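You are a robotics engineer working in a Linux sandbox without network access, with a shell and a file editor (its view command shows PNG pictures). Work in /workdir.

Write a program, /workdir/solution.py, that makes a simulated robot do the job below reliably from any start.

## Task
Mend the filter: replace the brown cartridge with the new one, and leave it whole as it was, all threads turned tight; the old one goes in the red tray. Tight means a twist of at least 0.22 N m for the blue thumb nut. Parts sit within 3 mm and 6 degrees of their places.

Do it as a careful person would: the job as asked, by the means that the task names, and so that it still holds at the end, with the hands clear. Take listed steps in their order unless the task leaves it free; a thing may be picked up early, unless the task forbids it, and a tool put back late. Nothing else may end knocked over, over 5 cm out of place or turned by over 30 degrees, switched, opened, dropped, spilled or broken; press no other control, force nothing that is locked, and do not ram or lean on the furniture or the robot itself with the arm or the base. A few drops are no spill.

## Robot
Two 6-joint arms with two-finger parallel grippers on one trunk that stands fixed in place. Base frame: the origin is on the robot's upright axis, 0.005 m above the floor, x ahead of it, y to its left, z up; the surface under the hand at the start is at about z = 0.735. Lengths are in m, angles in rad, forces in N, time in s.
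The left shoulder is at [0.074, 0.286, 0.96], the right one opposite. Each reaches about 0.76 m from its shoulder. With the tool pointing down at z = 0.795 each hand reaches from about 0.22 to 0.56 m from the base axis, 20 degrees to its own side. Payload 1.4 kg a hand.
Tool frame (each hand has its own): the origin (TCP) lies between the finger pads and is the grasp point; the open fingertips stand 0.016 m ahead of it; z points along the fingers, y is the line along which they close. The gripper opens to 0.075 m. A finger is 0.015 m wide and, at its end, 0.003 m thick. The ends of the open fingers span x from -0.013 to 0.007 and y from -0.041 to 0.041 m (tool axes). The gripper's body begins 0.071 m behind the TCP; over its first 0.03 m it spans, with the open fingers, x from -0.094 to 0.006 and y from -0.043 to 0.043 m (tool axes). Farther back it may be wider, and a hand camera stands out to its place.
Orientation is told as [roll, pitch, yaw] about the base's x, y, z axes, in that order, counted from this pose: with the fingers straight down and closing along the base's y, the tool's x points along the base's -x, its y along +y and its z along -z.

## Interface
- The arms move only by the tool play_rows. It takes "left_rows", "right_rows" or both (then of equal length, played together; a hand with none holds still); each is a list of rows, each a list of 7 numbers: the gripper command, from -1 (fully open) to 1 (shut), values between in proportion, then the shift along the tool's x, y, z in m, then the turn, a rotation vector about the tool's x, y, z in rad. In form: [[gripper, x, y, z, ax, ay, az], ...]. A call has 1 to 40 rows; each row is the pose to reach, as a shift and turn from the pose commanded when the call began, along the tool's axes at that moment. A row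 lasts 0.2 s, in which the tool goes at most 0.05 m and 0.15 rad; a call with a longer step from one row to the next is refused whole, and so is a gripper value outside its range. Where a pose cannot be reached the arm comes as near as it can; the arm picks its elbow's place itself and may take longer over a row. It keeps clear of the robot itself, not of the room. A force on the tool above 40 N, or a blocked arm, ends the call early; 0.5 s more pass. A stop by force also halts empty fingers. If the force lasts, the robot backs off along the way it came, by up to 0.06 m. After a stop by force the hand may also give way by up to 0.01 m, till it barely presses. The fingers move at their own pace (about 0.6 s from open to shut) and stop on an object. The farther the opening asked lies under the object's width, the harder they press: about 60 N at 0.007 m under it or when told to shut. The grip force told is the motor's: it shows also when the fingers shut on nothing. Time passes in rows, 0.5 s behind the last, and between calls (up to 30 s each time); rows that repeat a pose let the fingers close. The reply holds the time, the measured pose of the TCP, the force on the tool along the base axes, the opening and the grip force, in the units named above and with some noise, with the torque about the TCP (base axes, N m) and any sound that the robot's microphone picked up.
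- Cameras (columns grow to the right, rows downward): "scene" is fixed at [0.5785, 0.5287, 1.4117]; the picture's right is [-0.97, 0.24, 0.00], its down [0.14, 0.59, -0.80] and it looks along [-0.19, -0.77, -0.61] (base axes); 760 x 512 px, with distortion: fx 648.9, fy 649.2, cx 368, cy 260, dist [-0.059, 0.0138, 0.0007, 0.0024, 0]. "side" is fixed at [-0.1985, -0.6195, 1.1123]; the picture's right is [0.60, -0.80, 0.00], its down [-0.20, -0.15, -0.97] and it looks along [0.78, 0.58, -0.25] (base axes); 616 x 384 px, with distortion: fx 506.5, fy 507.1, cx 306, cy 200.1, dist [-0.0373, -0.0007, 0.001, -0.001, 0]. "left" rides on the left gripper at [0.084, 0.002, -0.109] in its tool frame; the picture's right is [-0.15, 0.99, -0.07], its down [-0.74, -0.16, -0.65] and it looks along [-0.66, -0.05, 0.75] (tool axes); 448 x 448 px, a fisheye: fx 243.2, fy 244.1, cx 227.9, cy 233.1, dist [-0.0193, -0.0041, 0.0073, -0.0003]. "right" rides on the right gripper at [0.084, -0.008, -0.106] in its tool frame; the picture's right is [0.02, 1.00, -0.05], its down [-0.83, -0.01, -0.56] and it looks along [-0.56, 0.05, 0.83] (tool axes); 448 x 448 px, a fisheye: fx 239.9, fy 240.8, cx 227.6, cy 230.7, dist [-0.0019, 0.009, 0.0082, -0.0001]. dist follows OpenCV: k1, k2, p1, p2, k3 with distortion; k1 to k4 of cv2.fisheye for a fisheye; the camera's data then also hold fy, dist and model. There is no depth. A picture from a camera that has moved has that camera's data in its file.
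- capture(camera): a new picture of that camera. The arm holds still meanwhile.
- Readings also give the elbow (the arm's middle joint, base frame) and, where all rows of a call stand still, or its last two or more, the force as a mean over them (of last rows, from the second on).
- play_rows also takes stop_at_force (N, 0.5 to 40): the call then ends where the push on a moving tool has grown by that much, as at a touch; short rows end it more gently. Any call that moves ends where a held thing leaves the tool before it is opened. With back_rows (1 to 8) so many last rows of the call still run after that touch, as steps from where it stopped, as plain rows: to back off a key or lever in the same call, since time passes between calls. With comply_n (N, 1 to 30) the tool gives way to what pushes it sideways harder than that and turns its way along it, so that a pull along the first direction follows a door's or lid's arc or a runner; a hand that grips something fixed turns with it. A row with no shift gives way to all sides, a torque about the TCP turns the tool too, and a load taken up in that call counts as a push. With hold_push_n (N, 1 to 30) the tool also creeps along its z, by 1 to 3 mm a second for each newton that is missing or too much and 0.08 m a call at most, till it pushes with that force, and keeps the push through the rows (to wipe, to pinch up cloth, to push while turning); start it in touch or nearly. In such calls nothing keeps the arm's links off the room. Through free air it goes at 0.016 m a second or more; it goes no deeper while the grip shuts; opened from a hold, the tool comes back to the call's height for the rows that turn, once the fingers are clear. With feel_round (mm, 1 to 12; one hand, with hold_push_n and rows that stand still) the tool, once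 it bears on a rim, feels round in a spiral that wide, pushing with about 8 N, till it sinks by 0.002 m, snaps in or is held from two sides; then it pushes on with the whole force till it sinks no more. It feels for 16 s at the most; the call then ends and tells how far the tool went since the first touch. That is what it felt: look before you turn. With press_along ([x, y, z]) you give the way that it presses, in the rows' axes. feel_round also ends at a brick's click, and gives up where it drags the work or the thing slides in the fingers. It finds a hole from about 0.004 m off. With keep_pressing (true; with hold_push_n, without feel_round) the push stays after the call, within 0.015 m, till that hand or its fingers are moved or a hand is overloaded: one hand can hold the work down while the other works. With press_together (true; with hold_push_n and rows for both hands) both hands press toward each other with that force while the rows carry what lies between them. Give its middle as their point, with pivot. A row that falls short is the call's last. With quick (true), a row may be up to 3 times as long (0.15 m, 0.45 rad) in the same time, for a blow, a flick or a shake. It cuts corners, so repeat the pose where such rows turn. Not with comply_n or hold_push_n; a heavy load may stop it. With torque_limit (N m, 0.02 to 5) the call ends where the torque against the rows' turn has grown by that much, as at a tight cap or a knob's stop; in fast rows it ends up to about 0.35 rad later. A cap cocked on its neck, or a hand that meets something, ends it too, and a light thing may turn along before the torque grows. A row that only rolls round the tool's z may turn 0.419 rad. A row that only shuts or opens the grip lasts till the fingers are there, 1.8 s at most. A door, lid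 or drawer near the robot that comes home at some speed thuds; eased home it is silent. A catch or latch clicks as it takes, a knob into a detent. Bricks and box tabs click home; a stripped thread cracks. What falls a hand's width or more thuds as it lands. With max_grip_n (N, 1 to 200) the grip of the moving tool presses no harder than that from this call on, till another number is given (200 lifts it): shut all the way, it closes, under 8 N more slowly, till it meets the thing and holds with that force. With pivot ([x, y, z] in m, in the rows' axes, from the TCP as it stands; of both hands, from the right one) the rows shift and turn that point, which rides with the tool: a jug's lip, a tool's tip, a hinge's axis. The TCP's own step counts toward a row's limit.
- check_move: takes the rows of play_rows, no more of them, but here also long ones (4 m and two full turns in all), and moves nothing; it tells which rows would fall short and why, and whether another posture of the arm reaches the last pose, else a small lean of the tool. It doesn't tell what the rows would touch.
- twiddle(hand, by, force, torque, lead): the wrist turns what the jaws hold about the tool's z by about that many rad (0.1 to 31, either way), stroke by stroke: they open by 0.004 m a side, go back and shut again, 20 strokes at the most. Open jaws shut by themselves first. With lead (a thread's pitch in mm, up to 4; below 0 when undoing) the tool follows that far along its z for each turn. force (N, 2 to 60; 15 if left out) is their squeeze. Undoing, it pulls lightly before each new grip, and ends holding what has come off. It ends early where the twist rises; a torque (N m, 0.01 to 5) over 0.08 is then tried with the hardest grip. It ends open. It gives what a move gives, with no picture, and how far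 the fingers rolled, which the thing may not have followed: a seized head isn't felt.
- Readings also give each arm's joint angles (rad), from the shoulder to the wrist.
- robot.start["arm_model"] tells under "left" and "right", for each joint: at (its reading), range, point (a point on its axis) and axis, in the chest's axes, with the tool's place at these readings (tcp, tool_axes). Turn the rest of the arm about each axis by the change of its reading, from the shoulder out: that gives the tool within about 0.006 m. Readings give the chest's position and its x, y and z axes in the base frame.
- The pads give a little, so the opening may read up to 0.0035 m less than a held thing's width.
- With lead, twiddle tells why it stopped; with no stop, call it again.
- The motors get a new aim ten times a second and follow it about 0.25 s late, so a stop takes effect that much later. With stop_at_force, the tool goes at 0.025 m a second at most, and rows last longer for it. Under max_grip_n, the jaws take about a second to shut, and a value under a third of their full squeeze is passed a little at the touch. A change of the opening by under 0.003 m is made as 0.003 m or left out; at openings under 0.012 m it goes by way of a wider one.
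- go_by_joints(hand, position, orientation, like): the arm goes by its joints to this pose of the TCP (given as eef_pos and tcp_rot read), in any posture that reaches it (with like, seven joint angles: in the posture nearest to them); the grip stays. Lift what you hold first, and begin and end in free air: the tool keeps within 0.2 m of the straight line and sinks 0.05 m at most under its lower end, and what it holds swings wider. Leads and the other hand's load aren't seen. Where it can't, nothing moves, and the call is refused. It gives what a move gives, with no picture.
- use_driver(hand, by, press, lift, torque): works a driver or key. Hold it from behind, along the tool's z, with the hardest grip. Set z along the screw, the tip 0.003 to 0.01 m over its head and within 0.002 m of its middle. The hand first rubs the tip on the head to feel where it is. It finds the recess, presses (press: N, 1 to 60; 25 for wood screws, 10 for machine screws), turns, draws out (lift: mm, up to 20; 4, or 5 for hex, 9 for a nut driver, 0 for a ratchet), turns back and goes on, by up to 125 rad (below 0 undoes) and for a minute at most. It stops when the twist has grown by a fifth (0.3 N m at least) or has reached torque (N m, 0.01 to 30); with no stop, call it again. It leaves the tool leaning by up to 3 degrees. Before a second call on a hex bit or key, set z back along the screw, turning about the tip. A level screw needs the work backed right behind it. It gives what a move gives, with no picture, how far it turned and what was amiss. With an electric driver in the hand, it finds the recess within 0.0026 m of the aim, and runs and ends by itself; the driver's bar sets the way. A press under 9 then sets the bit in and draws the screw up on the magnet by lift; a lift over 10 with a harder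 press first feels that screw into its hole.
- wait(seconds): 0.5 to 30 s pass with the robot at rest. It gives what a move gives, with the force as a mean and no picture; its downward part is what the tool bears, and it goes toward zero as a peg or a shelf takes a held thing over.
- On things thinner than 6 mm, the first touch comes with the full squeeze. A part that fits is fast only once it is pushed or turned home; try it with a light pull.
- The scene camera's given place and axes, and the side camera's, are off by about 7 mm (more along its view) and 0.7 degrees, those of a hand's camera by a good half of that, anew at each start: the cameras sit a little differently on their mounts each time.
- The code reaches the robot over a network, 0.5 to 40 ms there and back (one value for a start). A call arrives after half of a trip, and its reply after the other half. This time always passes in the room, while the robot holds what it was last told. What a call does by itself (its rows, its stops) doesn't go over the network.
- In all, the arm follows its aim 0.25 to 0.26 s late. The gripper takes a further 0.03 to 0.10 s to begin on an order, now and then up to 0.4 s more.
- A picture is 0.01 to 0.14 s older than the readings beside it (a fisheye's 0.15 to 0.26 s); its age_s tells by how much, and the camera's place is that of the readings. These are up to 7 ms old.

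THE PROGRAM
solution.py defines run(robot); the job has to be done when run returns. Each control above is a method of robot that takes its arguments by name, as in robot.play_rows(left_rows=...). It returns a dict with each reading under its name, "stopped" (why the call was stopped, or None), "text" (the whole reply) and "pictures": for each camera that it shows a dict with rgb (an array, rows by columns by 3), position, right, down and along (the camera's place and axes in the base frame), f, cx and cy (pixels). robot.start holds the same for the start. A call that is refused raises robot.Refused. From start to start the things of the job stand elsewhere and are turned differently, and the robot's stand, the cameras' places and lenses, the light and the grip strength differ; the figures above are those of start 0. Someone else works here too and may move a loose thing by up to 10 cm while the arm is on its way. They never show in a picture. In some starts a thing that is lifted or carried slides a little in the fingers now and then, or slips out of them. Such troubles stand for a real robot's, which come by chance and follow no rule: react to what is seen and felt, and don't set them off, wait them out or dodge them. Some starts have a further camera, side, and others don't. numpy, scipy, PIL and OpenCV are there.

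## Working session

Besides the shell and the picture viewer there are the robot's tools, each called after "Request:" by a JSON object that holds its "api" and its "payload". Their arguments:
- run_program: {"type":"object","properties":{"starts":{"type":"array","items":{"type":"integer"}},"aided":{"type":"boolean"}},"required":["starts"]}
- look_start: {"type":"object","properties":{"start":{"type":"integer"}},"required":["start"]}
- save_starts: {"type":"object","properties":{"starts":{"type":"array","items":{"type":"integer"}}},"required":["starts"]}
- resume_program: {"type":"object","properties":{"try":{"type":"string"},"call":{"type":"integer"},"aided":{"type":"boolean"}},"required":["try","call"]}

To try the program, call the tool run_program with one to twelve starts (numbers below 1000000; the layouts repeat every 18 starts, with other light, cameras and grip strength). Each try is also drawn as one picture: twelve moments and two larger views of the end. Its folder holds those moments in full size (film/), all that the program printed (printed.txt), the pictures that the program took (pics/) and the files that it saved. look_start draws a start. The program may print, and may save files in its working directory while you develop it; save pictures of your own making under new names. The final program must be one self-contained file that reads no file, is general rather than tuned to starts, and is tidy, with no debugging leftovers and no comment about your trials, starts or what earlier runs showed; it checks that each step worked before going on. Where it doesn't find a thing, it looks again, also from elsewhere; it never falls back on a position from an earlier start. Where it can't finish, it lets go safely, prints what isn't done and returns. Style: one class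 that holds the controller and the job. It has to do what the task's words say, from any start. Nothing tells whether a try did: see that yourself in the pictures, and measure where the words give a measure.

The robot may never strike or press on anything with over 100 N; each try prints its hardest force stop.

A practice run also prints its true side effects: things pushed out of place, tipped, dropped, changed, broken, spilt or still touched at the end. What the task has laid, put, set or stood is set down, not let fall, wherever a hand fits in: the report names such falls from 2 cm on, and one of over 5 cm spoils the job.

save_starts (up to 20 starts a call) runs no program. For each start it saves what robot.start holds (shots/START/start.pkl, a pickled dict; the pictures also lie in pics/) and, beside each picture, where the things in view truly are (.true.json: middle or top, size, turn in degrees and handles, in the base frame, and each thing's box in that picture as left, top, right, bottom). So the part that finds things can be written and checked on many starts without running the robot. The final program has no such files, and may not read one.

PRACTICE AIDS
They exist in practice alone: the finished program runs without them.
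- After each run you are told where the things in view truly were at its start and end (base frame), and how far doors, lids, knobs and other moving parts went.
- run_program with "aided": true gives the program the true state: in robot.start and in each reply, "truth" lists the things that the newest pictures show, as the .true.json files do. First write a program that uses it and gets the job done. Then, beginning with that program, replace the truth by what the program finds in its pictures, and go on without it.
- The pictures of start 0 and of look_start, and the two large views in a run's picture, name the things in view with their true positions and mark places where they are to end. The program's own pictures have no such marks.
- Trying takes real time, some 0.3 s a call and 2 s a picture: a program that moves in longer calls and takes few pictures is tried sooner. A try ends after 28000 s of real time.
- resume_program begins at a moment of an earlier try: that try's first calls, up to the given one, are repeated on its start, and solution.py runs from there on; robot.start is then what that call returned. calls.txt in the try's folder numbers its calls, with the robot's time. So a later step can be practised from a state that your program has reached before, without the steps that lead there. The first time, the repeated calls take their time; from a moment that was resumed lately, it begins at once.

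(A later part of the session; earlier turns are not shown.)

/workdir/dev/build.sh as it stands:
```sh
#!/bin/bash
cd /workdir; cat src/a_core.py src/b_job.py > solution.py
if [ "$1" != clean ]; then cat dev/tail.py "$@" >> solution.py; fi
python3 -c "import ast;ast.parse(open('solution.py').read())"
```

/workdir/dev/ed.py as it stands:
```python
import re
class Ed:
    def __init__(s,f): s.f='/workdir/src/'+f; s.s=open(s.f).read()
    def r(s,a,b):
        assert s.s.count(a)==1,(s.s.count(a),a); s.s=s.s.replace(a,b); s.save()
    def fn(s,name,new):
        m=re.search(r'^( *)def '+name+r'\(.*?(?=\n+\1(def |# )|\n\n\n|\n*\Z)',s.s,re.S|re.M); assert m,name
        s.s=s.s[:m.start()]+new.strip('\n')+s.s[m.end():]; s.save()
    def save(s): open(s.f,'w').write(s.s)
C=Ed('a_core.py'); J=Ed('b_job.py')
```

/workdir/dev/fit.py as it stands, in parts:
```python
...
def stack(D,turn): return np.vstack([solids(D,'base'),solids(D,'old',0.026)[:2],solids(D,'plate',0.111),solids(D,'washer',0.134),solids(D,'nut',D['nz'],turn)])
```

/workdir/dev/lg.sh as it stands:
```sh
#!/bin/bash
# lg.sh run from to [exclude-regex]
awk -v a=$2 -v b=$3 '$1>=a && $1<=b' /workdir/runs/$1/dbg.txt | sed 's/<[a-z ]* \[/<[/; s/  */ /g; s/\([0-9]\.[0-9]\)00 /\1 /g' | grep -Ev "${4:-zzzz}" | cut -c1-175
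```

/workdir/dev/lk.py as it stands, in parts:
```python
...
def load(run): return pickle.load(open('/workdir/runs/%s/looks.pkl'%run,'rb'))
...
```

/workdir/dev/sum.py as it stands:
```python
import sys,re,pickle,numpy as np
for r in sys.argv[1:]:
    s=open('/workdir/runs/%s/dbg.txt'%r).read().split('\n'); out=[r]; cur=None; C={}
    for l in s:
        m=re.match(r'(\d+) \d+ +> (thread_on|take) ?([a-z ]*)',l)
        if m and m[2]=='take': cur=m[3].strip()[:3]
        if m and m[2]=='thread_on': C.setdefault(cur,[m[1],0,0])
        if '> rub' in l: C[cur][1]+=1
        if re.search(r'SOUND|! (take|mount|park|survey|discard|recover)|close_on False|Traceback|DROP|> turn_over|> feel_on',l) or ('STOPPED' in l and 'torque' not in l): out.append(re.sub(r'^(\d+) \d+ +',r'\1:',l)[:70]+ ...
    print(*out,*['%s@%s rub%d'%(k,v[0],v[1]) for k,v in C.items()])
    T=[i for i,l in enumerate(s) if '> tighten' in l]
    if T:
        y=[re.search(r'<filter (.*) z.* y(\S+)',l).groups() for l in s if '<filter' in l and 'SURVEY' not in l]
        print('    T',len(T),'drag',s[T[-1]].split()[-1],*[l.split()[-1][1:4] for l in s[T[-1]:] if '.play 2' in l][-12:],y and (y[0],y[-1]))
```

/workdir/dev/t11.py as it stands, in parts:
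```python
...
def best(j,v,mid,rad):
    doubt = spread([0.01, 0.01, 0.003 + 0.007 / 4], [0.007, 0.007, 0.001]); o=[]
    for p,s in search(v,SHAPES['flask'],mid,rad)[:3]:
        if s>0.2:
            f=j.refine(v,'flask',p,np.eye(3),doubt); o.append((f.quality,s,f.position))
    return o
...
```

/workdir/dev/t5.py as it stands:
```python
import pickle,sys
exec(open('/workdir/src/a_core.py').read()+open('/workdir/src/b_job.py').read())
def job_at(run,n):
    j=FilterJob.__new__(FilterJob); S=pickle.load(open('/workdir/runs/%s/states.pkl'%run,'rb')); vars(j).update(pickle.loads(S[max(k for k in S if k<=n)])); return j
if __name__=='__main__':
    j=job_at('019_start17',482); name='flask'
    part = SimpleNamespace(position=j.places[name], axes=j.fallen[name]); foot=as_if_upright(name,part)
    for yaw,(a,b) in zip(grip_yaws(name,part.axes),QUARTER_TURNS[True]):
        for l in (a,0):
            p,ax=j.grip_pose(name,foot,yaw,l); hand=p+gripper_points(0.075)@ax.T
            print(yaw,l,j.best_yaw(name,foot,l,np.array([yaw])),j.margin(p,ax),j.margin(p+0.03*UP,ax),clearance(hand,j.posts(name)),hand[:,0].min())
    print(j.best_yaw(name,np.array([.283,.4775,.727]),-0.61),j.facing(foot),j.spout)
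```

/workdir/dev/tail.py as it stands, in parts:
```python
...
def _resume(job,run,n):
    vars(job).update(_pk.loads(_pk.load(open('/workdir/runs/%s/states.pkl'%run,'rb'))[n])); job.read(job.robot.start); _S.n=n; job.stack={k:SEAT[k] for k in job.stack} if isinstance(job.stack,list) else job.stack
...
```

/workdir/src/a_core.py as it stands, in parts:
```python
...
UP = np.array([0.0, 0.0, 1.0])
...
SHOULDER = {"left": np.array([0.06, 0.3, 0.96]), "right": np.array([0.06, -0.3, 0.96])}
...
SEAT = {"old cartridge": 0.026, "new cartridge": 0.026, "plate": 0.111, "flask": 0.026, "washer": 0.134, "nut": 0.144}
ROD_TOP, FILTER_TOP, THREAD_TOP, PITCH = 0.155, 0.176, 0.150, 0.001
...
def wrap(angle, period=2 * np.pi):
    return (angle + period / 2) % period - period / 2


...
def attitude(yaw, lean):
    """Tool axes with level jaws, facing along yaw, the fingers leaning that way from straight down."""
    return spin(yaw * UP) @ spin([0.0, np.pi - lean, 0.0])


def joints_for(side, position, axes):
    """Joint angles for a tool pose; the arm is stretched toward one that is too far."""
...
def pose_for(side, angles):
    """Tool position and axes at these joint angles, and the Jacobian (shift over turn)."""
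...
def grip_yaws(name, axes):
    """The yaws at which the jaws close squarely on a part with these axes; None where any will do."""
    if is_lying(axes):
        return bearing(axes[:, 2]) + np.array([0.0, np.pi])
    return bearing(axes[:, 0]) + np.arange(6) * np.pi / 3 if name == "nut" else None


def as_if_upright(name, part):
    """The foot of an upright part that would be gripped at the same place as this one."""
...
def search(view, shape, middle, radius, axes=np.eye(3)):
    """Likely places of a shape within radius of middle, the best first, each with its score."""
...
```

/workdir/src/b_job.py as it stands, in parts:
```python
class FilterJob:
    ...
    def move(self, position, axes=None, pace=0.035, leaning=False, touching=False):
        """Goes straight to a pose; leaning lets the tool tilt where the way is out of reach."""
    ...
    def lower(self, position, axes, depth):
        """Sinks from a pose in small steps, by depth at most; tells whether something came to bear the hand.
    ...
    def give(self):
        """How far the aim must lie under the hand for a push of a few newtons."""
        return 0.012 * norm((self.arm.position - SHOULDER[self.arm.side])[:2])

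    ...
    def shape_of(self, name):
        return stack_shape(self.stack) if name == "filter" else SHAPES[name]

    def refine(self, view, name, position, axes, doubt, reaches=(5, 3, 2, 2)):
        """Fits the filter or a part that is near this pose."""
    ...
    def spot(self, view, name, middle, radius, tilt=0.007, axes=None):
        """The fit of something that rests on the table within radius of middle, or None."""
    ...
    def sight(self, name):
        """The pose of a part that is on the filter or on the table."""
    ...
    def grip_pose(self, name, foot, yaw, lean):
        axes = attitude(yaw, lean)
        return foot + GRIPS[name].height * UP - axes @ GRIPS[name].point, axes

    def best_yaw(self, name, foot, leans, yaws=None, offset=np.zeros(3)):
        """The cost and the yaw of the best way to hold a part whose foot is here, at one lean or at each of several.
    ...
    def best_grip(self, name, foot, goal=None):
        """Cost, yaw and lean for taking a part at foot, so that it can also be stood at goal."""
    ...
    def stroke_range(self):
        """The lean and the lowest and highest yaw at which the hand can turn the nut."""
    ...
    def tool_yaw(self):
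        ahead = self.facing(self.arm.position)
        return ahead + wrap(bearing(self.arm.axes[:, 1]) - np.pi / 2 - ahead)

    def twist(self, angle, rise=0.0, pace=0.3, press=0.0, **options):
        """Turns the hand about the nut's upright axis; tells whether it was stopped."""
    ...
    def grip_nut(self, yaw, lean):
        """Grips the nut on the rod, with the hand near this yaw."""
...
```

View /workdir/pics/o.png

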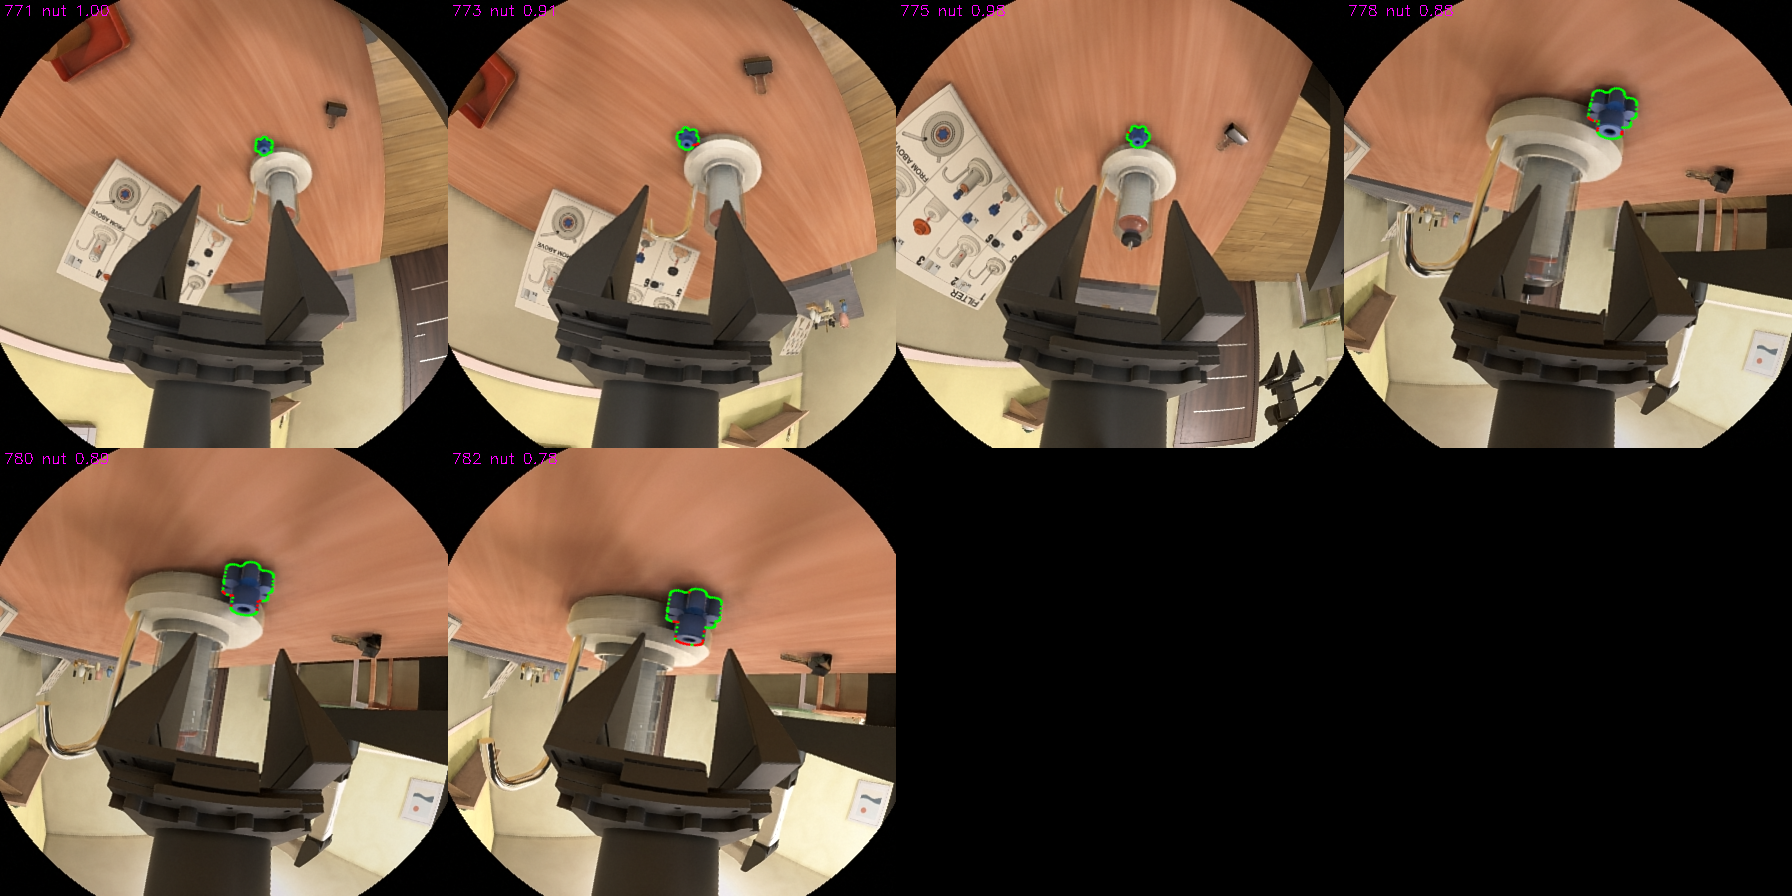

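```bash
cd /workdir && for r in 022_start28 017_start23; do n=$(grep '> tighten' runs/$r/dbg.txt | head -1 | cut -d' ' -f1); dev/lg.sh $r $((n-3)) 9999 'at_rod|twist|sight|set_jaws|close_on' | sed 's/miss.*w / w /' | cut -c1-120 | head -40; done
```

```text
808 939 .play 4 [419.5 222.7 895.9] w 47.5 F [1.5, 0.5, -0.4] Mz 0.050
809 939 spot filter p=[419.6 224.2 729.5] q=0.912 s=0.896 tilt[0.0 -0.0] <[0.439, 0.211] z[0.736, 0.891] y-87.0 t0>
810 941 .play 2 [418.5 222.4 895.8] w 29.4 F [1.9, 1.3, 2.7] Mz 0.000
811 946 STOPPED stopped in row 14 (left hand): the torque grew by the amount asked; the commanded pose is now the measur
811 946 .play 17 [418.4 222.2 895.0] w 29.4 F [-1.5, 1.2, 0.0] Mz -0.060
811 946 > tighten -2.044 0.030
812 947 .play 2 [418.7 221.8 895.2] w 29.4 F [0.1, -2.2, 1.7] Mz 0.140
813 948 .play 2 [418.6 221.1 895.2] w 29.4 F [0.4, -1.8, -0.3] Mz 0.190
814 949 .play 2 [418.5 220.4 895.1] w 29.4 F [-2.5, -0.5, 0.0] Mz 0.170
815 950 .play 2 [418.4 220.5 894.9] w 29.4 F [-1.9, -0.2, -0.3] Mz 0.250
816 951 .play 2 [418.8 220.3 895.1] w 29.4 F [0.2, 0.4, 1.7] Mz 0.250
817 952 .play 2 [418.6 220.2 895.0] w 29.4 F [1.7, -1.0, 1.4] Mz 0.220
818 953 .play 2 [418.5 220.3 895.2] w 29.4 F [0.3, -0.1, -0.9] Mz 0.220
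819 954 .play 2 [418.9 220.8 895.2] w 29.4 F [1.5, 0.6, 1.5] Mz 0.210
820 955 .play 2 [418.8 220.8 895.2] w 29.4 F [-0.5, -0.3, 1.5] Mz 0.250
821 956 .play 2 [418.8 221.0 895.2] w 29.4 F [-0.4, 0.1, -0.4] Mz 0.270
822 956 .play 2 [418.9 221.1 895.2] w 29.4 F [-0.6, -0.6, 0.3] Mz 0.270
823 957 .play 2 [419.0 221.1 895.2] w 29.4 F [1.0, -0.3, 0.5] Mz 0.300
824 958 .play 2 [418.9 221.2 895.2] w 29.4 F [0.8, -1.4, 0.2] Mz 0.350
825 959 .play 2 [418.9 221.2 895.2] w 29.4 F [1.2, -0.7, -0.1] Mz 0.350
826 960 .play 2 [418.8 221.3 895.2] w 29.4 F [1.0, -1.5, 0.9] Mz 0.360
827 961 .play 2 [418.7 221.4 895.2] w 29.4 F [0.1, 0.5, 1.7] Mz 0.340
828 962 .play 2 [418.9 221.4 895.3] w 29.4 F [1.4, -1.4, -0.5] Mz 0.370
829 963 .play 2 [419.1 221.6 895.2] w 29.4 F [0.5, -0.7, 0.0] Mz 0.330
830 964 .play 2 [419.4 222.3 895.2] w 29.7 F [0.4, 0.9, 0.1] Mz 0.270
831 965 .play 2 [420.4 223.2 895.3] w 29.7 F [0.7, 0.5, -0.1] Mz 0.230
832 966 .play 2 [421.3 223.7 895.1] w 29.7 F [1.0, -0.5, -0.7] Mz 0.310
833 967 .play 2 [422.1 224.7 895.1] w 29.7 F [0.1, 1.3, -1.1] Mz 0.210
834 968 .play 2 [423.0 225.4 895.1] w 29.7 F [2.3, -1.9, 1.0] Mz 0.380
835 968 .play 2 [423.2 225.7 895.0] w 29.7 F [1.2, -0.3, 0.5] Mz 0.350
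836 969 .play 2 [423.3 226.0 895.0] w 29.7 F [1.1, -0.8, 1.2] Mz 0.430
837 970 .play 2 [423.4 226.0 895.0] w 29.7 F [1.8, -0.5, 1.2] Mz 0.450
838 971 .play 2 [424.3 227.0 895.1] w 29.7 F [2.0, -0.8, -0.4] Mz 0.320
838 971 < tighten False
838 971 > let_go
839 972 .play 1 [423.8 227.5 894.9]  w 29.7 F [-1.3, 1.2, 0.4] Mz -0.050
840 973 .play 2 [423.7 227.4 894.9] w 47.5 F [-1.5, 0.0, -0.4] Mz -0.030
840 973 > grip_nut 1.079 0.000
841 976 .play 10 [421.6 224.8 893.1] w 47.5 F [2.6, -0.2, -0.3] Mz -0.030
842 976 spot filter p=[427.0 231.7 730.2] q=0.913 s=0.916 tilt[-0.1 -0.2] <[0.443, 0.215] z[0.736, 0.891] y-96.0 t0>
900 965 spot filter p=[573.1 262.2 722.0] q=0.941 s=0.919 tilt[0.3 0.1] <[0.57, 0.258] z[0.737, 0.892] y-59.0 t0>
901 967 .play 4 [571.4 259.8 889.2] w 47.5 F [-0.4, -0.4, -1.0] Mz 0.050
902 968 .play 2 [572.1 259.5 889.5] w 29.4 F [2.4, 0.4, -0.1] Mz 0.030
903 972 STOPPED stopped in row 11 (left hand): the torque grew by the amount asked; the commanded pose is now the measur
903 972 .play 12 [572.3 259.4 889.1] w 29.4 F [0.2, 0.4, 2.6] Mz -0.080
903 972 > tighten -1.223 0.030
904 973 .play 2 [571.7 259.4 889.7] w 29.4 F [-4.7, -0.1, -0.5] Mz 0.120
905 974 .play 2 [571.2 259.2 890.2] w 29.4 F [-4.5, -1.1, -0.5] Mz 0.180
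906 975 .play 2 [570.5 259.8 891.0] w 29.4 F [-4.8, -0.3, -0.1] Mz 0.120
907 976 .play 2 [569.6 261.4 891.6] w 29.4 F [-5.4, 0.1, 0.1] Mz 0.100
908 977 .play 2 [569.0 263.0 892.8] w 29.4 F [-4.6, -1.3, -0.4] Mz 0.060
908 977 < tighten False
908 977 > let_go
909 977 .play 1 [569.0 263.0 892.4]  w 29.4 F [1.3, 1.1, 2.1] Mz -0.050
910 978 .play 2 [569.2 262.9 892.3] w 47.5 F [1.0, -0.5, 0.4] Mz -0.060
910 978 > grip_nut 0.831 0.436
911 980 .play 7 [568.8 258.6 896.6] w 47.5 F [-0.3, 0.8, 0.4] Mz 0.020
912 980 spot filter p=[573.7 265.1 721.6] q=0.942 s=0.938 tilt[0.3 0.1] <[0.57, 0.262] z[0.737, 0.892] y-64.0 t0>
913 982 .play 4 [571.4 263.4 886.1] w 47.5 F [-3.8, -0.6, -1.2] Mz -0.010
914 982 spot filter p=[573.7 266.5 722.1] q=0.930 s=0.920 tilt[0.3 0.1] <[0.57, 0.262] z[0.737, 0.892] y-64.0 t0>
915 983 .play 4 [571.6 264.5 886.1] w 47.5 F [-1.5, 0.7, -0.1] Mz 0.000
916 983 spot filter p=[573.5 267.4 721.9] q=0.944 s=0.922 tilt[0.3 0.2] <[0.57, 0.262] z[0.737, 0.892] y-64.0 t0>
917 985 .play 4 [573.3 264.9 889.3] w 47.5 F [-2.9, 0.0, -1.0] Mz 0.020
918 985 spot filter p=[573.4 267.4 722.1] q=0.937 s=0.920 tilt[0.3 0.1] <[0.57, 0.262] z[0.737, 0.892] y-64.0 t0>
919 986 .play 4 [573.1 264.8 890.7] w 47.5 F [-3.2, 0.1, -0.7] Mz -0.010
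920 988 .play 2 [572.7 265.5 890.5] w 29.7 F [1.1, -1.7, 1.7] Mz 0.050
921 989 STOPPED stopped in row 2 (left hand): the torque grew by the amount asked; the commanded pose is now the measure
921 989 .play 12 [572.7 265.0 890.5] w 29.7 F [1.2, 0.0, -1.8] Mz -0.100
921 989 > tighten -1.223 0.030
922 990 .play 2 [572.4 266.1 890.9] w 29.7 F [7.7, -2.2, 2.5] Mz 0.280
923 990 .play 2 [572.1 265.7 890.6] w 29.7 F [3.9, -2.4, 1.2] Mz 0.190
924 991 .play 2 [571.5 265.4 890.5] w 29.7 F [1.6, -1.9, 0.8] Mz 0.270
925 992 .play 2 [570.8 265.4 890.6] w 29.7 F [0.5, -2.8, 1.7] Mz 0.310
926 993 .play 2 [570.5 265.2 890.7] w 29.7 F [3.2, -1.9, 1.4] Mz 0.280
927 995 .play 2 [569.8 265.3 890.7] w 29.7 F [2.6, -1.4, 1.5] Mz 0.290
928 996 .play 2 [569.7 265.1 890.8] w 29.7 F [3.1, 0.0, 1.5] Mz 0.290
929 997 .play 2 [569.6 265.0 890.8] w 29.7 F [3.2, -2.3, 1.7] Mz 0.350
930 998 .play 2 [569.7 264.8 890.9] w 29.7 F [2.8, -1.1, 1.3] Mz 0.460
931 998 .play 2 [569.4 264.8 890.9] w 29.7 F [2.5, -1.2, 1.3] Mz 0.400
932 999 .play 2 [569.3 264.8 891.0] w 29.7 F [2.8, -2.6, 1.1] Mz 0.420
```

```bash
cd /workdir && python3 dev/sum.py $(ls runs | grep -E '^0(16|17|21|22)') | grep -E '^ +T' | cut -c1-170
```

```text
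    T 2 drag 0.040 .11 .27 .30 .39 .41 .43 .36 .42 .35 .46 0.0 (('[0.439, 0.211]', '-87.0'), ('[0.44, 0.212]', '-90.0'))
    T 1 drag 0.050 .25 .28 .30 .34 .43 .41 .40 .45 .44 .45 .42 .00 (('[0.452, 0.362]', '-47.0'), ('[0.451, 0.362]', '-47.0'))
    T 2 drag 0.040 .21 .30 .34 .30 .39 .36 .39 .42 .40 .44 .45 0.0 (('[0.529, 0.294]', '-131.0'), ('[0.528, 0.294]', '-131.0'))
    T 1 drag 0.040 .25 .30 .30 .29 .32 .39 .38 .43 .41 .46 .47 .01 (('[0.461, 0.221]', '16.0'), ('[0.462, 0.221]', '15.0'))
    T 1 drag 0.040 .29 .27 .30 .30 .35 .37 .41 .34 .43 .42 .49 0.0 (('[0.522, 0.332]', '-115.0'), ('[0.522, 0.333]', '-117.0'))
    T 2 drag 0.040 .33 .33 .32 .33 .38 .36 .40 .41 .41 .38 .44 0.0 (('[0.436, 0.29]', '-137.0'), ('[0.436, 0.29]', '-137.0'))
    T 1 drag 0.050 .27 .29 .31 .33 .36 .28 .37 .40 .40 .43 .55 0.0 (('[0.464, 0.116]', '-117.0'), ('[0.464, 0.117]', '-118.0'))
    T 1 drag 0.030 .22 .26 .27 .32 .37 .34 .40 .41 .46 .48 .01 0.0 (('[0.509, 0.174]', '-157.0'), ('[0.509, 0.174]', '-158.0'))
    T 1 drag 0.020 .28 .24 .26 .31 .31 .41 .36 .39 .39 .42 .40 0.0 (('[0.468, 0.324]', '-120.0'), ('[0.467, 0.325]', '-121.0'))
    T 1 drag 0.035 .31 .32 .37 .37 .35 .37 .41 .39 .38 .38 0.0 0.0 (('[0.49, 0.226]', '-23.0'), ('[0.49, 0.226]', '-23.0'))
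    T 2 drag 0.040 .17 .22 .33 .40 .42 .46 .39 .50 .00 (('[0.438, 0.169]', '-94.0'), ('[0.438, 0.169]', '-94.0'))
    T 1 drag 0.040 .35 .31 .29 .37 .35 .38 .39 .41 .37 .43 .46 0.0 (('[0.46, 0.177]', '-75.0'), ('[0.46, 0.177]', '-76.0'))
    T 1 drag 0.040 .28 .28 .30 .36 .36 .36 .43 .34 .37 .40 .38 0.0 (('[0.384, 0.216]', '-77.0'), ('[0.384, 0.216]', '-78.0'))
    T 1 drag 0.050 .33 .25 .36 .33 .34 .35 .41 .37 .44 .44 .52 .01 (('[0.452, 0.362]', '-47.0'), ('[0.452, 0.362]', '-48.0'))
    T 2 drag 0.040 .19 .31 .34 .33 .36 .41 .34 .36 .41 .44 0.0 (('[0.529, 0.294]', '-131.0'), ('[0.528, 0.294]', '-131.0'))
    T 2 drag 0.040 .33 .33 .33 .36 .36 .38 .38 .41 .46 .44 .38 .02 (('[0.461, 0.221]', '16.0'), ('[0.461, 0.221]', '15.0'))
    T 2 drag 0.030 .27 .31 .28 .29 .29 .35 .46 .40 .42 .46 .45 0.0 (('[0.571, 0.256]', '-57.0'), ('[0.567, 0.259]', '-69.0'))
    T 2 drag 0.050 .27 .25 .32 .32 .35 .42 .41 .41 .39 .44 .47 0.0 (('[0.436, 0.29]', '-137.0'), ('[0.436, 0.291]', '-138.0'))
    T 1 drag 0.050 .39 .36 .32 .36 .35 .38 .41 .42 .44 .44 .41 0.0 (('[0.49, 0.226]', '-23.0'), ('[0.49, 0.226]', '-23.0'))
    T 2 drag 0.030 .19 .35 .42 .39 .42 .37 .39 .48 .38 0.0 (('[0.466, -0.036]', '-116.0'), ('[0.461, -0.04]', '-122.0'))
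    T 2 drag 0.030 .22 .27 .36 .36 .43 .43 .35 .41 .30 0.0 (('[0.439, 0.211]', '-87.0'), ('[0.444, 0.216]', '-100.0'))
    T 2 drag 0.040 .29 .30 .32 .36 .35 .38 .38 .33 .39 .39 .45 0.0 (('[0.438, 0.168]', '-94.0'), ('[0.438, 0.169]', '-94.0'))
    T 2 drag 0.050 .25 .42 .30 .38 .37 .40 .40 .43 .39 .45 .46 0.0 (('[0.46, 0.177]', '-75.0'), ('[0.46, 0.177]', '-75.0'))
    T 1 drag 0.040 .34 .30 .33 .36 .35 .46 .40 .42 .32 .43 0.0 .01 (('[0.433, 0.431]', '-129.0'), ('[0.43, 0.427]', '-134.0'))
    T 2 drag 0.030 .11 .33 .29 .33 .34 .36 .37 .39 .47 .44 .00 (('[0.466, -0.036]', '-116.0'), ('[0.465, -0.036]', '-116.0'))
```

```bash
cd /workdir && cat > dev/t13.py <<'E'
import sys,glob; sys.path[:0]=['/workdir/dev']
from t5 import *
for r in ['022_start32','022_start28','017_start23','022_start18','022_start36']:
    X=[];Y=[]
    for n,side,b,rows,ang,touch,F in pickle.load(open('/workdir/runs/%s/plays.pkl'%r,'rb')):
        d=rows[-1]-ang
        if abs(d).max()>0.08: continue
        J=pose_for(side,ang)[2]
        # wrench = J^-T K d
        A=np.linalg.inv(J.T)[:3]*d
        X.append(A);Y.append(F)
    X=np.vstack(X);Y=np.concatenate(Y); w=np.ones(len(Y))
    for _ in range(6):
        k=np.linalg.lstsq(X*w[:,None],Y*w,rcond=None)[0]; e=Y-X@k; w=1/np.sqrt(1+(e/1.0)**2)**2
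    print(r,k.round(1),np.median(abs(e)).round(2),np.median(abs(Y)).round(2))
K=np.array([80,80,80,10,10,10.])
for out,lean in ((0.3,0),(0.38,0),(0.45,0.2),(0.52,0.43)):
    p=SHOULDER['left']+[out,0,-0.065]; J=pose_for('left',joints_for('left',p,attitude(0,lean)))[2]
    C=(J/K)@J.T; S=np.linalg.inv(C[:3,:3]); print(out,(C[:3,2]*1000).round(2),(S[:,2]/1000).round(2),(np.linalg.inv(C)[:,2]/1000).round(2))
E
python3 dev/t13.py
```

```text
022_start32 [-25.3 -15.3  -1.   -7.   20.3   5.9] 0.8 0.9
022_start28 [-19.1 -15.   -3.5  -6.4  16.6  -1.5] 0.63 0.7
017_start23 [-22.3 -15.2  -0.5   1.2  -3.5  -4.4] 0.71 0.8
022_start18 [ 0. -0. -0.  0.  0. -0.] 0.9 0.9
022_start36 [-2.5 -8.2  0.5 -2.7  1.1 -5.3] 0.88 0.9
0.3 [-0.05  0.    1.66] [0.  0.  0.6] [ 0.75  0.    0.8  -0.    0.18  0.  ]
0.38 [-0.05  0.    2.34] [0.   0.   0.43] [ 1.49  0.    0.86 -0.    0.36  0.  ]
0.45 [1.31 0.   3.13] [-0.07  0.    0.35] [ 2.13  0.    1.05 -0.    0.56 -0.  ]
0.52 [2.81 0.   4.7 ] [-0.13  0.    0.29] [ 2.52  0.    1.12 -0.    0.7  -0.  ]
```

```bash
cd /workdir && cp -r src src_v022 && cat dev/x5.py && PYTHONPATH=dev python3 - <<'E'
from ed import *
# flask sighting
J.r('''        least = 0.55 if name in ("flask", "filter") or radius < 0.03 else 0.7
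        for position, score in search(view, self.shape_of(name), middle, radius, axes)[:3]:
            if score > 0.25:
                fit = self.refine(view, name, position, axes, doubt, (8, 5, 3, 2, 2) if name == "filter" else (4, 3, 2, 2))
                fit.score = score
                if fit.quality > (1.15 - score if fallen else least):
                    return fit
        return None
''','''        for position, score in search(view, self.shape_of(name), middle, radius, axes)[:3]:
            if score < 0.25:
                break
            fit = self.refine(view, name, position, axes, doubt, (8, 5, 3, 2, 2) if name == "filter" else (4, 3, 2, 2))
            fit.score, fit.merit = score, score + fit.quality
            if fallen or name == "flask":
                if fit.merit > (1.15 if fallen else 0.88 if radius < 0.03 else 1.0):
                    return fit
            elif fit.quality > (0.55 if name == "filter" or radius < 0.03 else 0.7):
                return fit
        return None
''')
J.r('''        fit = self.spot(view, name, known, 0.02) or self.spot(view, name, known, 0.13)
''','''        fit = self.spot(view, name, known, 0.02)
        if fit is None or name == "flask" and fit.merit < 1.2:
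            farther = self.spot(view, name, known, 0.13)
            fit = farther if fit is None or farther and farther.merit > fit.merit else fit
''')
J.r('sum(fit.quality + fit.score for fit in fits)','sum(fit.merit for fit in fits)')
# vary the view on retries
J.r('''    def best_yaw(self, name, foot, leans, yaws=None, offset=np.zeros(3)):''','''    def best_yaw(self, name, foot, leans, yaws=None, offset=np.zeros(3), aside=0.0):''')
J.r('''        The offset, which turns with the hand, is that from the part's usual grip.
''','''        The offset, which turns with the hand, is that from the part's usual grip; aside turns the yaw that is liked best.
''')
J.r('0.25 * abs(yaw - ahead) + 5','0.25 * abs(yaw - ahead - aside) + 5')
J.r('def best_grip(self, name, foot, goal=None):','def best_grip(self, name, foot, goal=None, aside=0.0):')
J.r('''            cost, yaw = self.best_yaw(name, foot, lean)
            if goal''','''            cost, yaw = self.best_yaw(name, foot, lean, aside=aside)
            if goal''')
J.r('''        for _ in range(4):
            if self.held:
                break
            foot =''','''        for aside in (0.0, 0.0, 0.5, -0.5):
            if self.held:
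                break
            foot =''')
J.r('_, yaw, lean = self.best_grip(name, foot, goal)','_, yaw, lean = self.best_grip(name, foot, goal, aside)')
# firmer feel
J.r('''    def lower(self, position, axes, depth):''','''    def lower(self, position, axes, depth, firmness=1.0):''')
J.r('''        heights = [arm.position[2]] * 2
        for sunk in np.arange(0.002, depth + self.give() + 0.006, 0.002):''','''        heights, push = [arm.position[2]] * 2, firmness * self.give()
        for sunk in np.arange(0.002, depth + push + 0.006, 0.002):''')
J.r('position[2] + sunk > self.give() and','position[2] + sunk > push and')
J.r('if self.lower(*pose, highest - SEAT[name] + 0.012):','if self.lower(*pose, highest - SEAT[name] + 0.012, firmness=2.0):')
J.r('for height in (FILTER_TOP + 0.01, highest + length + 0.008):','for height in (FILTER_TOP + 0.01, highest + length + 0.012):')
J.r('highest - SEAT[name] + 0.012, firmness','highest - SEAT[name] + 0.016, firmness')
# gentle start of the lift
J.r('''        self.move(self.arm.position + max(rise, 0.0) * UP, pace=0.008, touching=True)
''','''        position, axes = self.arm.position, self.arm.axes
        self.move(position + 0.006 * UP, axes, pace=0.002, touching=True)
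        self.move(position + max(rise, 0.006) * UP, axes, pace=0.008, touching=True)
''')
# grips that need not be square where the hand lacks room
J.r('''            yaws = grip_yaws(name, part.axes)
            turn = 0.0 if yaws is None else min(wrap(yaws - yaw), key=abs)
            position, axes = self.grip_pose(name, as_if_upright(name, part) + height * UP, yaw + turn, lean)
''','''            foot, yaws = as_if_upright(name, part), grip_yaws(name, part.axes)
            square = yaw if yaws is None else yaw + min(wrap(yaws - yaw), key=abs)
            if square != yaw and name not in self.stack:
                costs = [self.best_yaw(name, foot, lean, np.array([choice]))[0] for choice in (yaw, square)]
                square = yaw if costs[1] > costs[0] + 2 else square
            position, axes = self.grip_pose(name, foot + height * UP, square, lean)
''')
J.r('''            for lean in (first, 0.0, 0.2, 0.4, 0.6):
                cost, turned = self.best_yaw(name, foot, lean, np.array([yaw]))
                choices.append((cost + (lean != first) * (2 + lean), turned, lean, first, last))
''','''            cost, turned = self.best_yaw(name, foot, first, np.array([yaw]))
            choices.append((cost, turned, first, first, last))
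            for lean, askew in product((0.0, 0.2, 0.4, 0.6), (0.0, 0.25, -0.25, 0.5, -0.5)):
                cost, turned = self.best_yaw(name, foot, lean, np.array([yaw + askew]))
                choices.append((cost + 2 + lean + 6 * abs(askew), turned, lean, first, last))
''')
C.r('from types import','from itertools import product\nfrom types import')
# press while tightening
J.r('''        self.stack["nut"] = SEAT["nut"]
        drags = [0.05]
''','''        self.stack["nut"] = SEAT["nut"]
        self.run_down(lean, low, high)

    def run_down(self, lean, low, high):
        """Turns the nut down stroke by stroke until it is tight."""
        drags = [0.05]
''')
J.r('''        """Turns the nut on in small steps; tells whether it came to bear a firm twist beyond the wrist's drag."""''','''        """Turns the nut on in small steps, pressing the base to the table; tells whether the twist grew firm."""''')
J.r('max(twists + [0.0]), pace=0.11)','max(twists + [0.0]), pace=0.11, press=1.5 * self.give())')
E
cat > dev/x7.py <<'E'

def _main(job):
    R,N=_RN
    S=_pk.load(open('/workdir/runs/%s/states.pkl'%R,'rb')); _resume(job,R,max(k for k in S if k<=N)); _S.n=N
    job.stack['nut']=SEAT['nut']; job.arm.slack=np.zeros(6)
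    job.run_down(*job.stroke_range()); job.move(job.arm.position+0.04*UP,leaning=True); job.sight('nut')
E
grep -n 'let_go' runs/022_start28/dbg.txt | tail -4;  grep -n 'let_go' runs/017_start23/dbg.txt | tail -4
echo "_RN=('022_start28',800)" > /tmp/rn.py
```

```text
def _main(job):
    _resume(job,'017_start17',432)
    job.arm.slack=np.zeros(6)
    job.places['flask']=np.r_[job.held_foot()[:2],job.places['filter'][2]]
    job.held=None
    job.recover('flask')
    job.shift('flask',job.mount,job.places['filter']+SEAT['flask']*UP)
2641:791 919     > let_go
2661:799 931     > let_go
2771:838 971     > let_go
2828:860 992     > let_go
1963:877 942     > let_go
1990:890 957     > let_go
2035:908 977     > let_go
2104:934 1001     > let_go
```

```bash
cd /workdir && echo "_RN=('022_start28',801) if True else 0" > /tmp/rn.py && cat > /tmp/rn.py <<'E'
_run=run
def run(robot):
    global _RN
    _RN=('022_start28',801) if robot.start['left_eef_pos'][0]<0.5 else ('017_start23',892)
    _run(robot)
E
dev/build.sh dev/x7.py /tmp/rn.py; sed -n 800,803p runs/022_start28/calls.txt | cut -c1-150
```

```text
800 931.3 s play_rows
801 932.4 s play_rows
802 934.9 s play_rows
803 935.0 s capture
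```

Request:
{"api": "resume_program", "payload": {"try": "022_start28", "call": 801, "aided": true}}

```text
start 28: the program ran to its end; ended at 984 s after 50 calls; force stops 0; side effects: none; picture: runs/023_start28/film.png
truly, at the start (base frame, m): white filter base middle [0.439, 0.211, 0.813], turned -87.0 degrees; new cartridge middle [0.479, 0.42, 0.778], turned 97.0 degrees; orange pressure plate middle [0.426, 0.221, 0.855], turned -87.0 degrees; clear flask middle [0.426, 0.221, 0.816], turned -87.0 degrees; black sealing washer middle [0.426, 0.221, 0.875], turned -87.0 degrees; blue thumb nut middle [0.426, 0.221, 0.895], turned -144.0 degrees; brown cartridge middle [0.426, 0.221, 0.804], turned -87.0 degrees; scrap top [0.485, -0.154, 0.74], turned -92.0 degrees; red tray middle [0.485, -0.154, 0.75], turned -92.0 degrees; binder clip middle [0.194, 0.102, 0.744], turned -110.0 degrees
truly, at the end (base frame, m): white filter base middle [0.438, 0.211, 0.813], turned -92.0 degrees; new cartridge middle [0.426, 0.223, 0.804], turned 59.0 degrees; orange pressure plate middle [0.425, 0.223, 0.855], turned -90.0 degrees; clear flask middle [0.426, 0.222, 0.816], turned -91.0 degrees; black sealing washer middle [0.426, 0.223, 0.875], turned -92.0 degrees; blue thumb nut middle [0.426, 0.223, 0.893], turned 2.0 degrees; brown cartridge middle [0.494, -0.163, 0.782], turned -102.0 degrees; scrap top [0.485, -0.154, 0.74], turned -92.0 degrees; binder clip middle [0.194, 0.102, 0.744], turned -110.0 degrees; leaflet middle [0.75, 0.209, 0.869], turned -103.0 degrees; red tray middle [0.485, -0.154, 0.75], turned -92.0 degrees
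```

Request:
{"api": "resume_program", "payload": {"try": "017_start23", "call": 892, "aided": true}}

```text
start 23: the program ran to its end; ended at 1003 s after 43 calls; force stops 0; side effects: none; picture: runs/024_start23/film.png
truly, at the start (base frame, m): white filter base middle [0.571, 0.256, 0.815], turned -57.0 degrees; new cartridge middle [0.526, 0.53, 0.78], turned 145.0 degrees; orange pressure plate middle [0.555, 0.258, 0.856], turned -57.0 degrees; clear flask middle [0.555, 0.258, 0.817], turned -57.0 degrees; black sealing washer middle [0.555, 0.258, 0.876], turned -57.0 degrees; blue thumb nut middle [0.555, 0.258, 0.896], turned -116.0 degrees; brown cartridge middle [0.555, 0.258, 0.806], turned -57.0 degrees; scrap top [0.518, 0.052, 0.741], turned 75.0 degrees; binder clip middle [0.262, 0.211, 0.746], turned -93.0 degrees; red tray middle [0.518, 0.052, 0.751], turned 75.0 degrees
truly, at the end (base frame, m): white filter base middle [0.571, 0.263, 0.815], turned -67.0 degrees; new cartridge middle [0.555, 0.269, 0.806], turned 129.0 degrees; orange pressure plate middle [0.555, 0.269, 0.856], turned -78.0 degrees; clear flask middle [0.556, 0.268, 0.817], turned -67.0 degrees; black sealing washer middle [0.555, 0.268, 0.876], turned -63.0 degrees; blue thumb nut middle [0.555, 0.268, 0.894], turned -38.0 degrees; brown cartridge middle [0.532, 0.046, 0.784], turned -80.0 degrees; scrap top [0.518, 0.052, 0.741], turned 75.0 degrees; red tray middle [0.518, 0.052, 0.751], turned 75.0 degrees; leaflet middle [0.868, 0.205, 0.87], turned -93.0 degrees; binder clip middle [0.262, 0.211, 0.746], turned -93.0 degrees
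```

```bash
cd /workdir && for r in 023_start28 024_start23; do dev/lg.sh $r 0 9999 'at_rod|twist|sight|set_jaws|close_on|let_go' | sed 's/miss.*w / w /' | cut -c1-120 | tail -50; done
```

```text
810 942 .play 4 [419.1 222.4 895.5] w 47.5 F [-0.6, 0.2, -0.1] Mz -0.050
811 942 spot filter p=[419.1 223.2 729.3] q=0.922 s=0.885 tilt[0.0 0.0] <[0.439, 0.211] z[0.736, 0.891] y-87.0 t0>
812 944 .play 4 [418.8 221.5 894.9] w 47.5 F [1.2, -0.9, -0.1] Mz -0.040
813 945 .play 2 [417.8 221.6 894.5] w 29.4 F [0.6, -0.4, -0.2] Mz 0.050
814 949 STOPPED stopped in row 14 (left hand): the torque grew by the amount asked; the commanded pose is now the measur
814 949 .play 17 [418.0 221.6 894.0] w 29.4 F [-0.8, 0.8, -0.3] Mz -0.030
814 949 > tighten -2.044 0.050
815 950 .play 2 [418.4 221.2 893.5] w 29.4 F [0.4, -0.6, 3.5] Mz 0.070
816 951 .play 2 [418.3 220.9 893.4] w 29.4 F [1.0, -1.0, 5.1] Mz 0.130
817 952 .play 2 [418.4 220.8 893.5] w 29.4 F [1.1, -1.0, 6.1] Mz 0.170
818 953 .play 2 [418.4 220.9 893.4] w 29.4 F [1.8, -2.0, 6.1] Mz 0.240
819 954 .play 2 [418.5 221.1 893.5] w 29.4 F [0.2, -1.6, 4.4] Mz 0.210
820 955 .play 2 [418.4 221.1 893.6] w 29.4 F [1.4, -1.9, 4.1] Mz 0.240
821 956 .play 2 [418.4 221.2 893.5] w 29.4 F [0.1, -0.1, 2.8] Mz 0.260
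822 956 .play 2 [418.4 221.5 893.6] w 29.4 F [1.1, -1.7, 2.0] Mz 0.340
823 957 .play 2 [418.6 221.8 893.4] w 29.4 F [2.0, -1.9, 2.9] Mz 0.310
824 958 .play 2 [418.9 222.7 893.5] w 29.4 F [0.9, -1.1, 2.7] Mz 0.280
825 959 .play 2 [419.0 223.3 893.3] w 29.7 F [1.9, -1.8, 5.3] Mz 0.200
826 960 .play 2 [419.1 223.4 893.1] w 29.7 F [0.9, -1.6, 1.4] Mz 0.290
827 961 .play 2 [419.1 223.4 892.9] w 30.0 F [0.6, -1.0, 2.9] Mz 0.310
828 962 .play 2 [419.2 223.6 892.7] w 30.0 F [1.7, -1.9, 5.6] Mz 0.430
829 963 .play 2 [419.2 223.6 892.7] w 30.0 F [0.9, -2.1, 4.9] Mz 0.390
830 964 .play 2 [419.1 223.5 892.6] w 30.0 F [0.5, -1.8, 3.2] Mz 0.440
831 965 .play 2 [419.3 223.7 892.3] w 30.0 F [0.5, -2.3, 5.8] Mz 0.420
832 966 .play 2 [419.3 223.8 892.3] w 30.0 F [1.4, -2.6, 3.8] Mz 0.480
832 966 < tighten False
833 966 .play 1 [419.0 223.9 892.2]  w 30.0 F [-1.6, 0.2, -0.6] Mz 0.080
834 968 .play 2 [419.4 223.4 891.7] w 47.9 F [-0.1, -0.3, 0.6] Mz 0.000
834 968 > grip_nut 1.087 0.000
835 970 .play 10 [417.1 219.7 890.5] w 47.9 F [2.0, -0.2, 0.5] Mz -0.010
836 970 spot filter p=[418.9 225.4 729.9] q=0.917 s=0.899 tilt[-0.1 -0.1] <[0.439, 0.211] z[0.736, 0.891] y-87.0 t0>
837 972 .play 4 [417.6 222.9 895.1] w 47.9 F [2.1, -0.6, 0.0] Mz 0.020
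838 972 spot filter p=[419.7 225.1 729.9] q=0.908 s=0.886 tilt[-0.1 0.1] <[0.439, 0.211] z[0.736, 0.891] y-87.0 t0>
839 973 .play 2 [418.1 222.6 894.1] w 29.4 F [1.9, 0.9, -1.0] Mz 0.020
840 974 STOPPED stopped in row 2 (left hand): the torque grew by the amount asked; the commanded pose is now the measure
840 974 .play 17 [418.1 222.9 893.8] w 29.4 F [1.8, 2.6, 2.0] Mz -0.160
840 974 > tighten -2.044 0.050
841 975 .play 2 [417.6 222.9 892.6] w 29.4 F [-1.4, -0.7, 2.3] Mz 0.200
842 976 .play 2 [417.6 223.0 892.5] w 29.4 F [-0.9, -0.6, 4.0] Mz 0.420
843 977 .play 2 [417.6 222.8 892.5] w 29.4 F [-1.4, -0.1, 3.2] Mz 0.420
844 978 .play 2 [417.6 222.7 892.4] w 29.4 F [-2.6, 0.4, 4.3] Mz 0.420
845 978 .play 2 [417.6 222.6 892.5] w 29.4 F [-1.6, -0.3, 3.6] Mz 0.480
846 980 .play 2 [417.7 222.7 892.5] w 29.4 F [-2.5, -0.7, 3.3] Mz 0.430
847 980 .play 2 [417.5 222.6 892.5] w 29.4 F [-2.3, 0.3, 2.1] Mz 0.500
847 980 < tighten True
848 981 .play 1 [417.7 222.6 893.1]  w 29.4 F [-0.4, 0.6, 2.1] Mz -0.090
849 982 .play 2 [417.9 222.4 893.1] w 47.5 F [-1.0, 0.9, 0.6] Mz -0.040
850 984 .play 5 [416.2 221.0 929.1] w 47.5 F [0.5, 0.4, -1.2] Mz -0.010
851 984 spot filter p=[419.2 225.1 729.1] q=0.907 s=0.898 tilt[0.1 0.0] <[0.438, 0.211] z[0.736, 0.891] y-92.0 t0>
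851 984 END real 1250.101
892 959 > run_down 0.436 -1.223 1.046
893 960 .play 1 [569.2 258.8 889.1]  w 29.4 F [3.4, 0.1, 2.6] Mz -0.030
894 962 .play 2 [569.5 258.7 887.3] w 47.5 F [2.8, -0.4, 0.7] Mz 0.020
894 962 > grip_nut 0.854 0.436
895 963 .play 7 [569.6 255.7 890.7] w 47.5 F [-1.0, -0.7, 0.7] Mz -0.050
896 963 spot filter p=[572.8 259.2 722.0] q=0.933 s=0.928 tilt[0.4 0.1] <[0.57, 0.258] z[0.737, 0.892] y-59.0 t0>
897 965 .play 4 [571.3 255.8 887.6] w 47.5 F [-2.6, 0.5, -0.6] Mz -0.060
898 965 spot filter p=[572.3 259.1 722.7] q=0.915 s=0.923 tilt[0.4 0.1] <[0.57, 0.258] z[0.737, 0.892] y-59.0 t0>
899 966 .play 4 [571.9 257.1 884.5] w 47.5 F [0.6, -0.7, 0.2] Mz 0.010
900 966 spot filter p=[572.4 260.5 722.5] q=0.928 s=0.956 tilt[0.4 0.1] <[0.57, 0.258] z[0.737, 0.892] y-59.0 t0>
901 968 .play 4 [570.6 258.6 883.1] w 47.5 F [4.0, 0.0, 0.2] Mz 0.010
902 968 spot filter p=[573.0 261.8 722.3] q=0.935 s=0.929 tilt[0.3 0.1] <[0.57, 0.258] z[0.737, 0.892] y-59.0 t0>
903 970 .play 4 [571.1 258.6 890.5] w 47.5 F [1.6, -1.4, 0.2] Mz -0.040
904 971 .play 2 [571.2 258.9 891.3] w 29.7 F [-0.8, -0.8, 0.9] Mz 0.020
905 974 .play 12 [571.1 266.7 893.7] w 29.7 F [-5.5, 0.6, 0.0] Mz 0.100
906 975 .play 1 [571.1 267.0 893.9]  w 29.7 F [-6.4, -0.5, -0.1] Mz 0.110
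907 976 .play 2 [571.0 266.8 895.1] w 47.5 F [-3.7, -0.9, -1.3] Mz -0.020
907 976 > grip_nut 0.877 0.436
908 978 .play 7 [570.3 262.4 904.2] w 47.5 F [-2.5, 0.2, -0.1] Mz -0.020
909 978 spot filter p=[573.9 266.5 721.8] q=0.917 s=0.894 tilt[0.4 0.1] <[0.571, 0.263] z[0.737, 0.892] y-67.0 t0>
910 980 .play 5 [571.0 264.9 884.8] w 47.5 F [-3.6, 1.6, 0.3] Mz 0.010
911 980 spot filter p=[574.2 269.3 722.6] q=0.928 s=0.915 tilt[0.4 0.1] <[0.571, 0.263] z[0.737, 0.892] y-67.0 t0>
912 981 .play 4 [574.0 267.3 887.4] w 47.5 F [-1.4, -0.1, -0.5] Mz 0.000
913 981 spot filter p=[573.7 269.1 722.6] q=0.931 s=0.922 tilt[0.3 0.2] <[0.571, 0.263] z[0.737, 0.892] y-67.0 t0>
914 983 .play 4 [574.0 265.0 887.0] w 47.5 F [1.8, -0.6, 0.0] Mz 0.010
915 983 spot filter p=[573.9 266.9 722.3] q=0.928 s=0.893 tilt[0.3 0.1] <[0.571, 0.263] z[0.737, 0.892] y-67.0 t0>
916 984 .play 4 [572.0 265.3 884.1] w 47.5 F [2.6, -1.0, 0.5] Mz 0.000
917 986 .play 2 [572.5 264.0 883.8] w 29.4 F [4.4, -1.4, -0.4] Mz 0.070
918 987 STOPPED stopped in row 2 (left hand): the torque grew by the amount asked; the commanded pose is now the measure
918 987 .play 12 [572.4 266.0 883.9] w 29.4 F [0.7, 0.3, 0.0] Mz -0.010
918 987 > tighten -1.223 0.075
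919 988 .play 2 [572.3 266.8 883.1] w 29.4 F [1.7, -1.0, 4.7] Mz 0.150
920 989 .play 2 [572.0 267.0 883.0] w 29.4 F [-0.6, -0.7, 3.1] Mz 0.200
921 990 .play 2 [571.8 267.0 883.0] w 29.4 F [1.1, -1.8, 4.7] Mz 0.250
922 990 .play 2 [571.8 267.2 882.9] w 29.4 F [2.0, -2.3, 3.9] Mz 0.300
923 992 .play 2 [571.7 267.2 883.0] w 29.4 F [1.1, -1.8, 3.9] Mz 0.230
924 992 .play 2 [571.9 267.1 882.9] w 29.4 F [2.0, -2.6, 3.7] Mz 0.350
925 994 .play 2 [571.9 267.1 882.8] w 29.7 F [0.6, -0.5, 4.0] Mz 0.210
926 995 .play 2 [571.6 267.3 883.0] w 29.7 F [1.6, -1.5, 4.6] Mz 0.240
927 996 .play 2 [571.6 267.5 882.9] w 29.7 F [0.0, -0.9, 6.5] Mz 0.300
928 997 .play 2 [571.8 267.2 882.7] w 29.7 F [-1.3, -0.7, 5.7] Mz 0.460
929 998 .play 2 [571.9 267.1 882.7] w 29.7 F [-0.4, -0.9, 5.4] Mz 0.480
930 998 .play 2 [571.9 267.3 882.6] w 29.7 F [0.0, -0.8, 6.6] Mz 0.460
931 999 .play 2 [572.0 267.5 882.6] w 29.7 F [-0.5, -2.1, 6.7] Mz 0.510
931 999 < tighten True
932 1000 .play 1 [572.1 267.3 883.0]  w 29.7 F [-3.1, 0.5, 2.3] Mz 0.010
933 1001 .play 2 [571.4 267.6 882.4] w 47.8 F [-1.1, 0.4, 0.0] Mz -0.030
934 1003 .play 5 [571.4 267.5 918.3] w 47.8 F [0.9, 0.8, -1.3] Mz -0.060
935 1003 spot filter p=[575.6 268.9 723.1] q=0.942 s=0.845 tilt[0.3 -0.2] <[0.571, 0.263] z[0.737, 0.892] y-67.0 t0>
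935 1003 END real 1392.583
```

```bash
cd /workdir && PYTHONPATH=dev python3 - <<'E'
from ed import *
J.r('pace=0.11, press=1.5 * self.give())','pace=0.11, press=2.5 * self.give())')
J.r('''            if not self.twist(angle, PITCH * angle / (2 * np.pi), pace=0.2, torque_limit=0.1):''','''            if not self.twist(angle, PITCH * angle / (2 * np.pi), pace=0.2, press=self.give(), torque_limit=0.1):''')
J.r('''        for _ in range(50):
            self.grip_nut(start, lean)
            angle = high - self.tool_yaw()
            self.twist(angle, PITCH * angle / (2 * np.pi))
''','''        for stroke in range(50):
            self.grip_nut(start, lean)
            angle = high - self.tool_yaw()
            self.twist(angle, PITCH * angle / (2 * np.pi), press=0.0 if stroke else 1.5 * self.give())
''')
E
dev/build.sh
```

```text
(no output)
```

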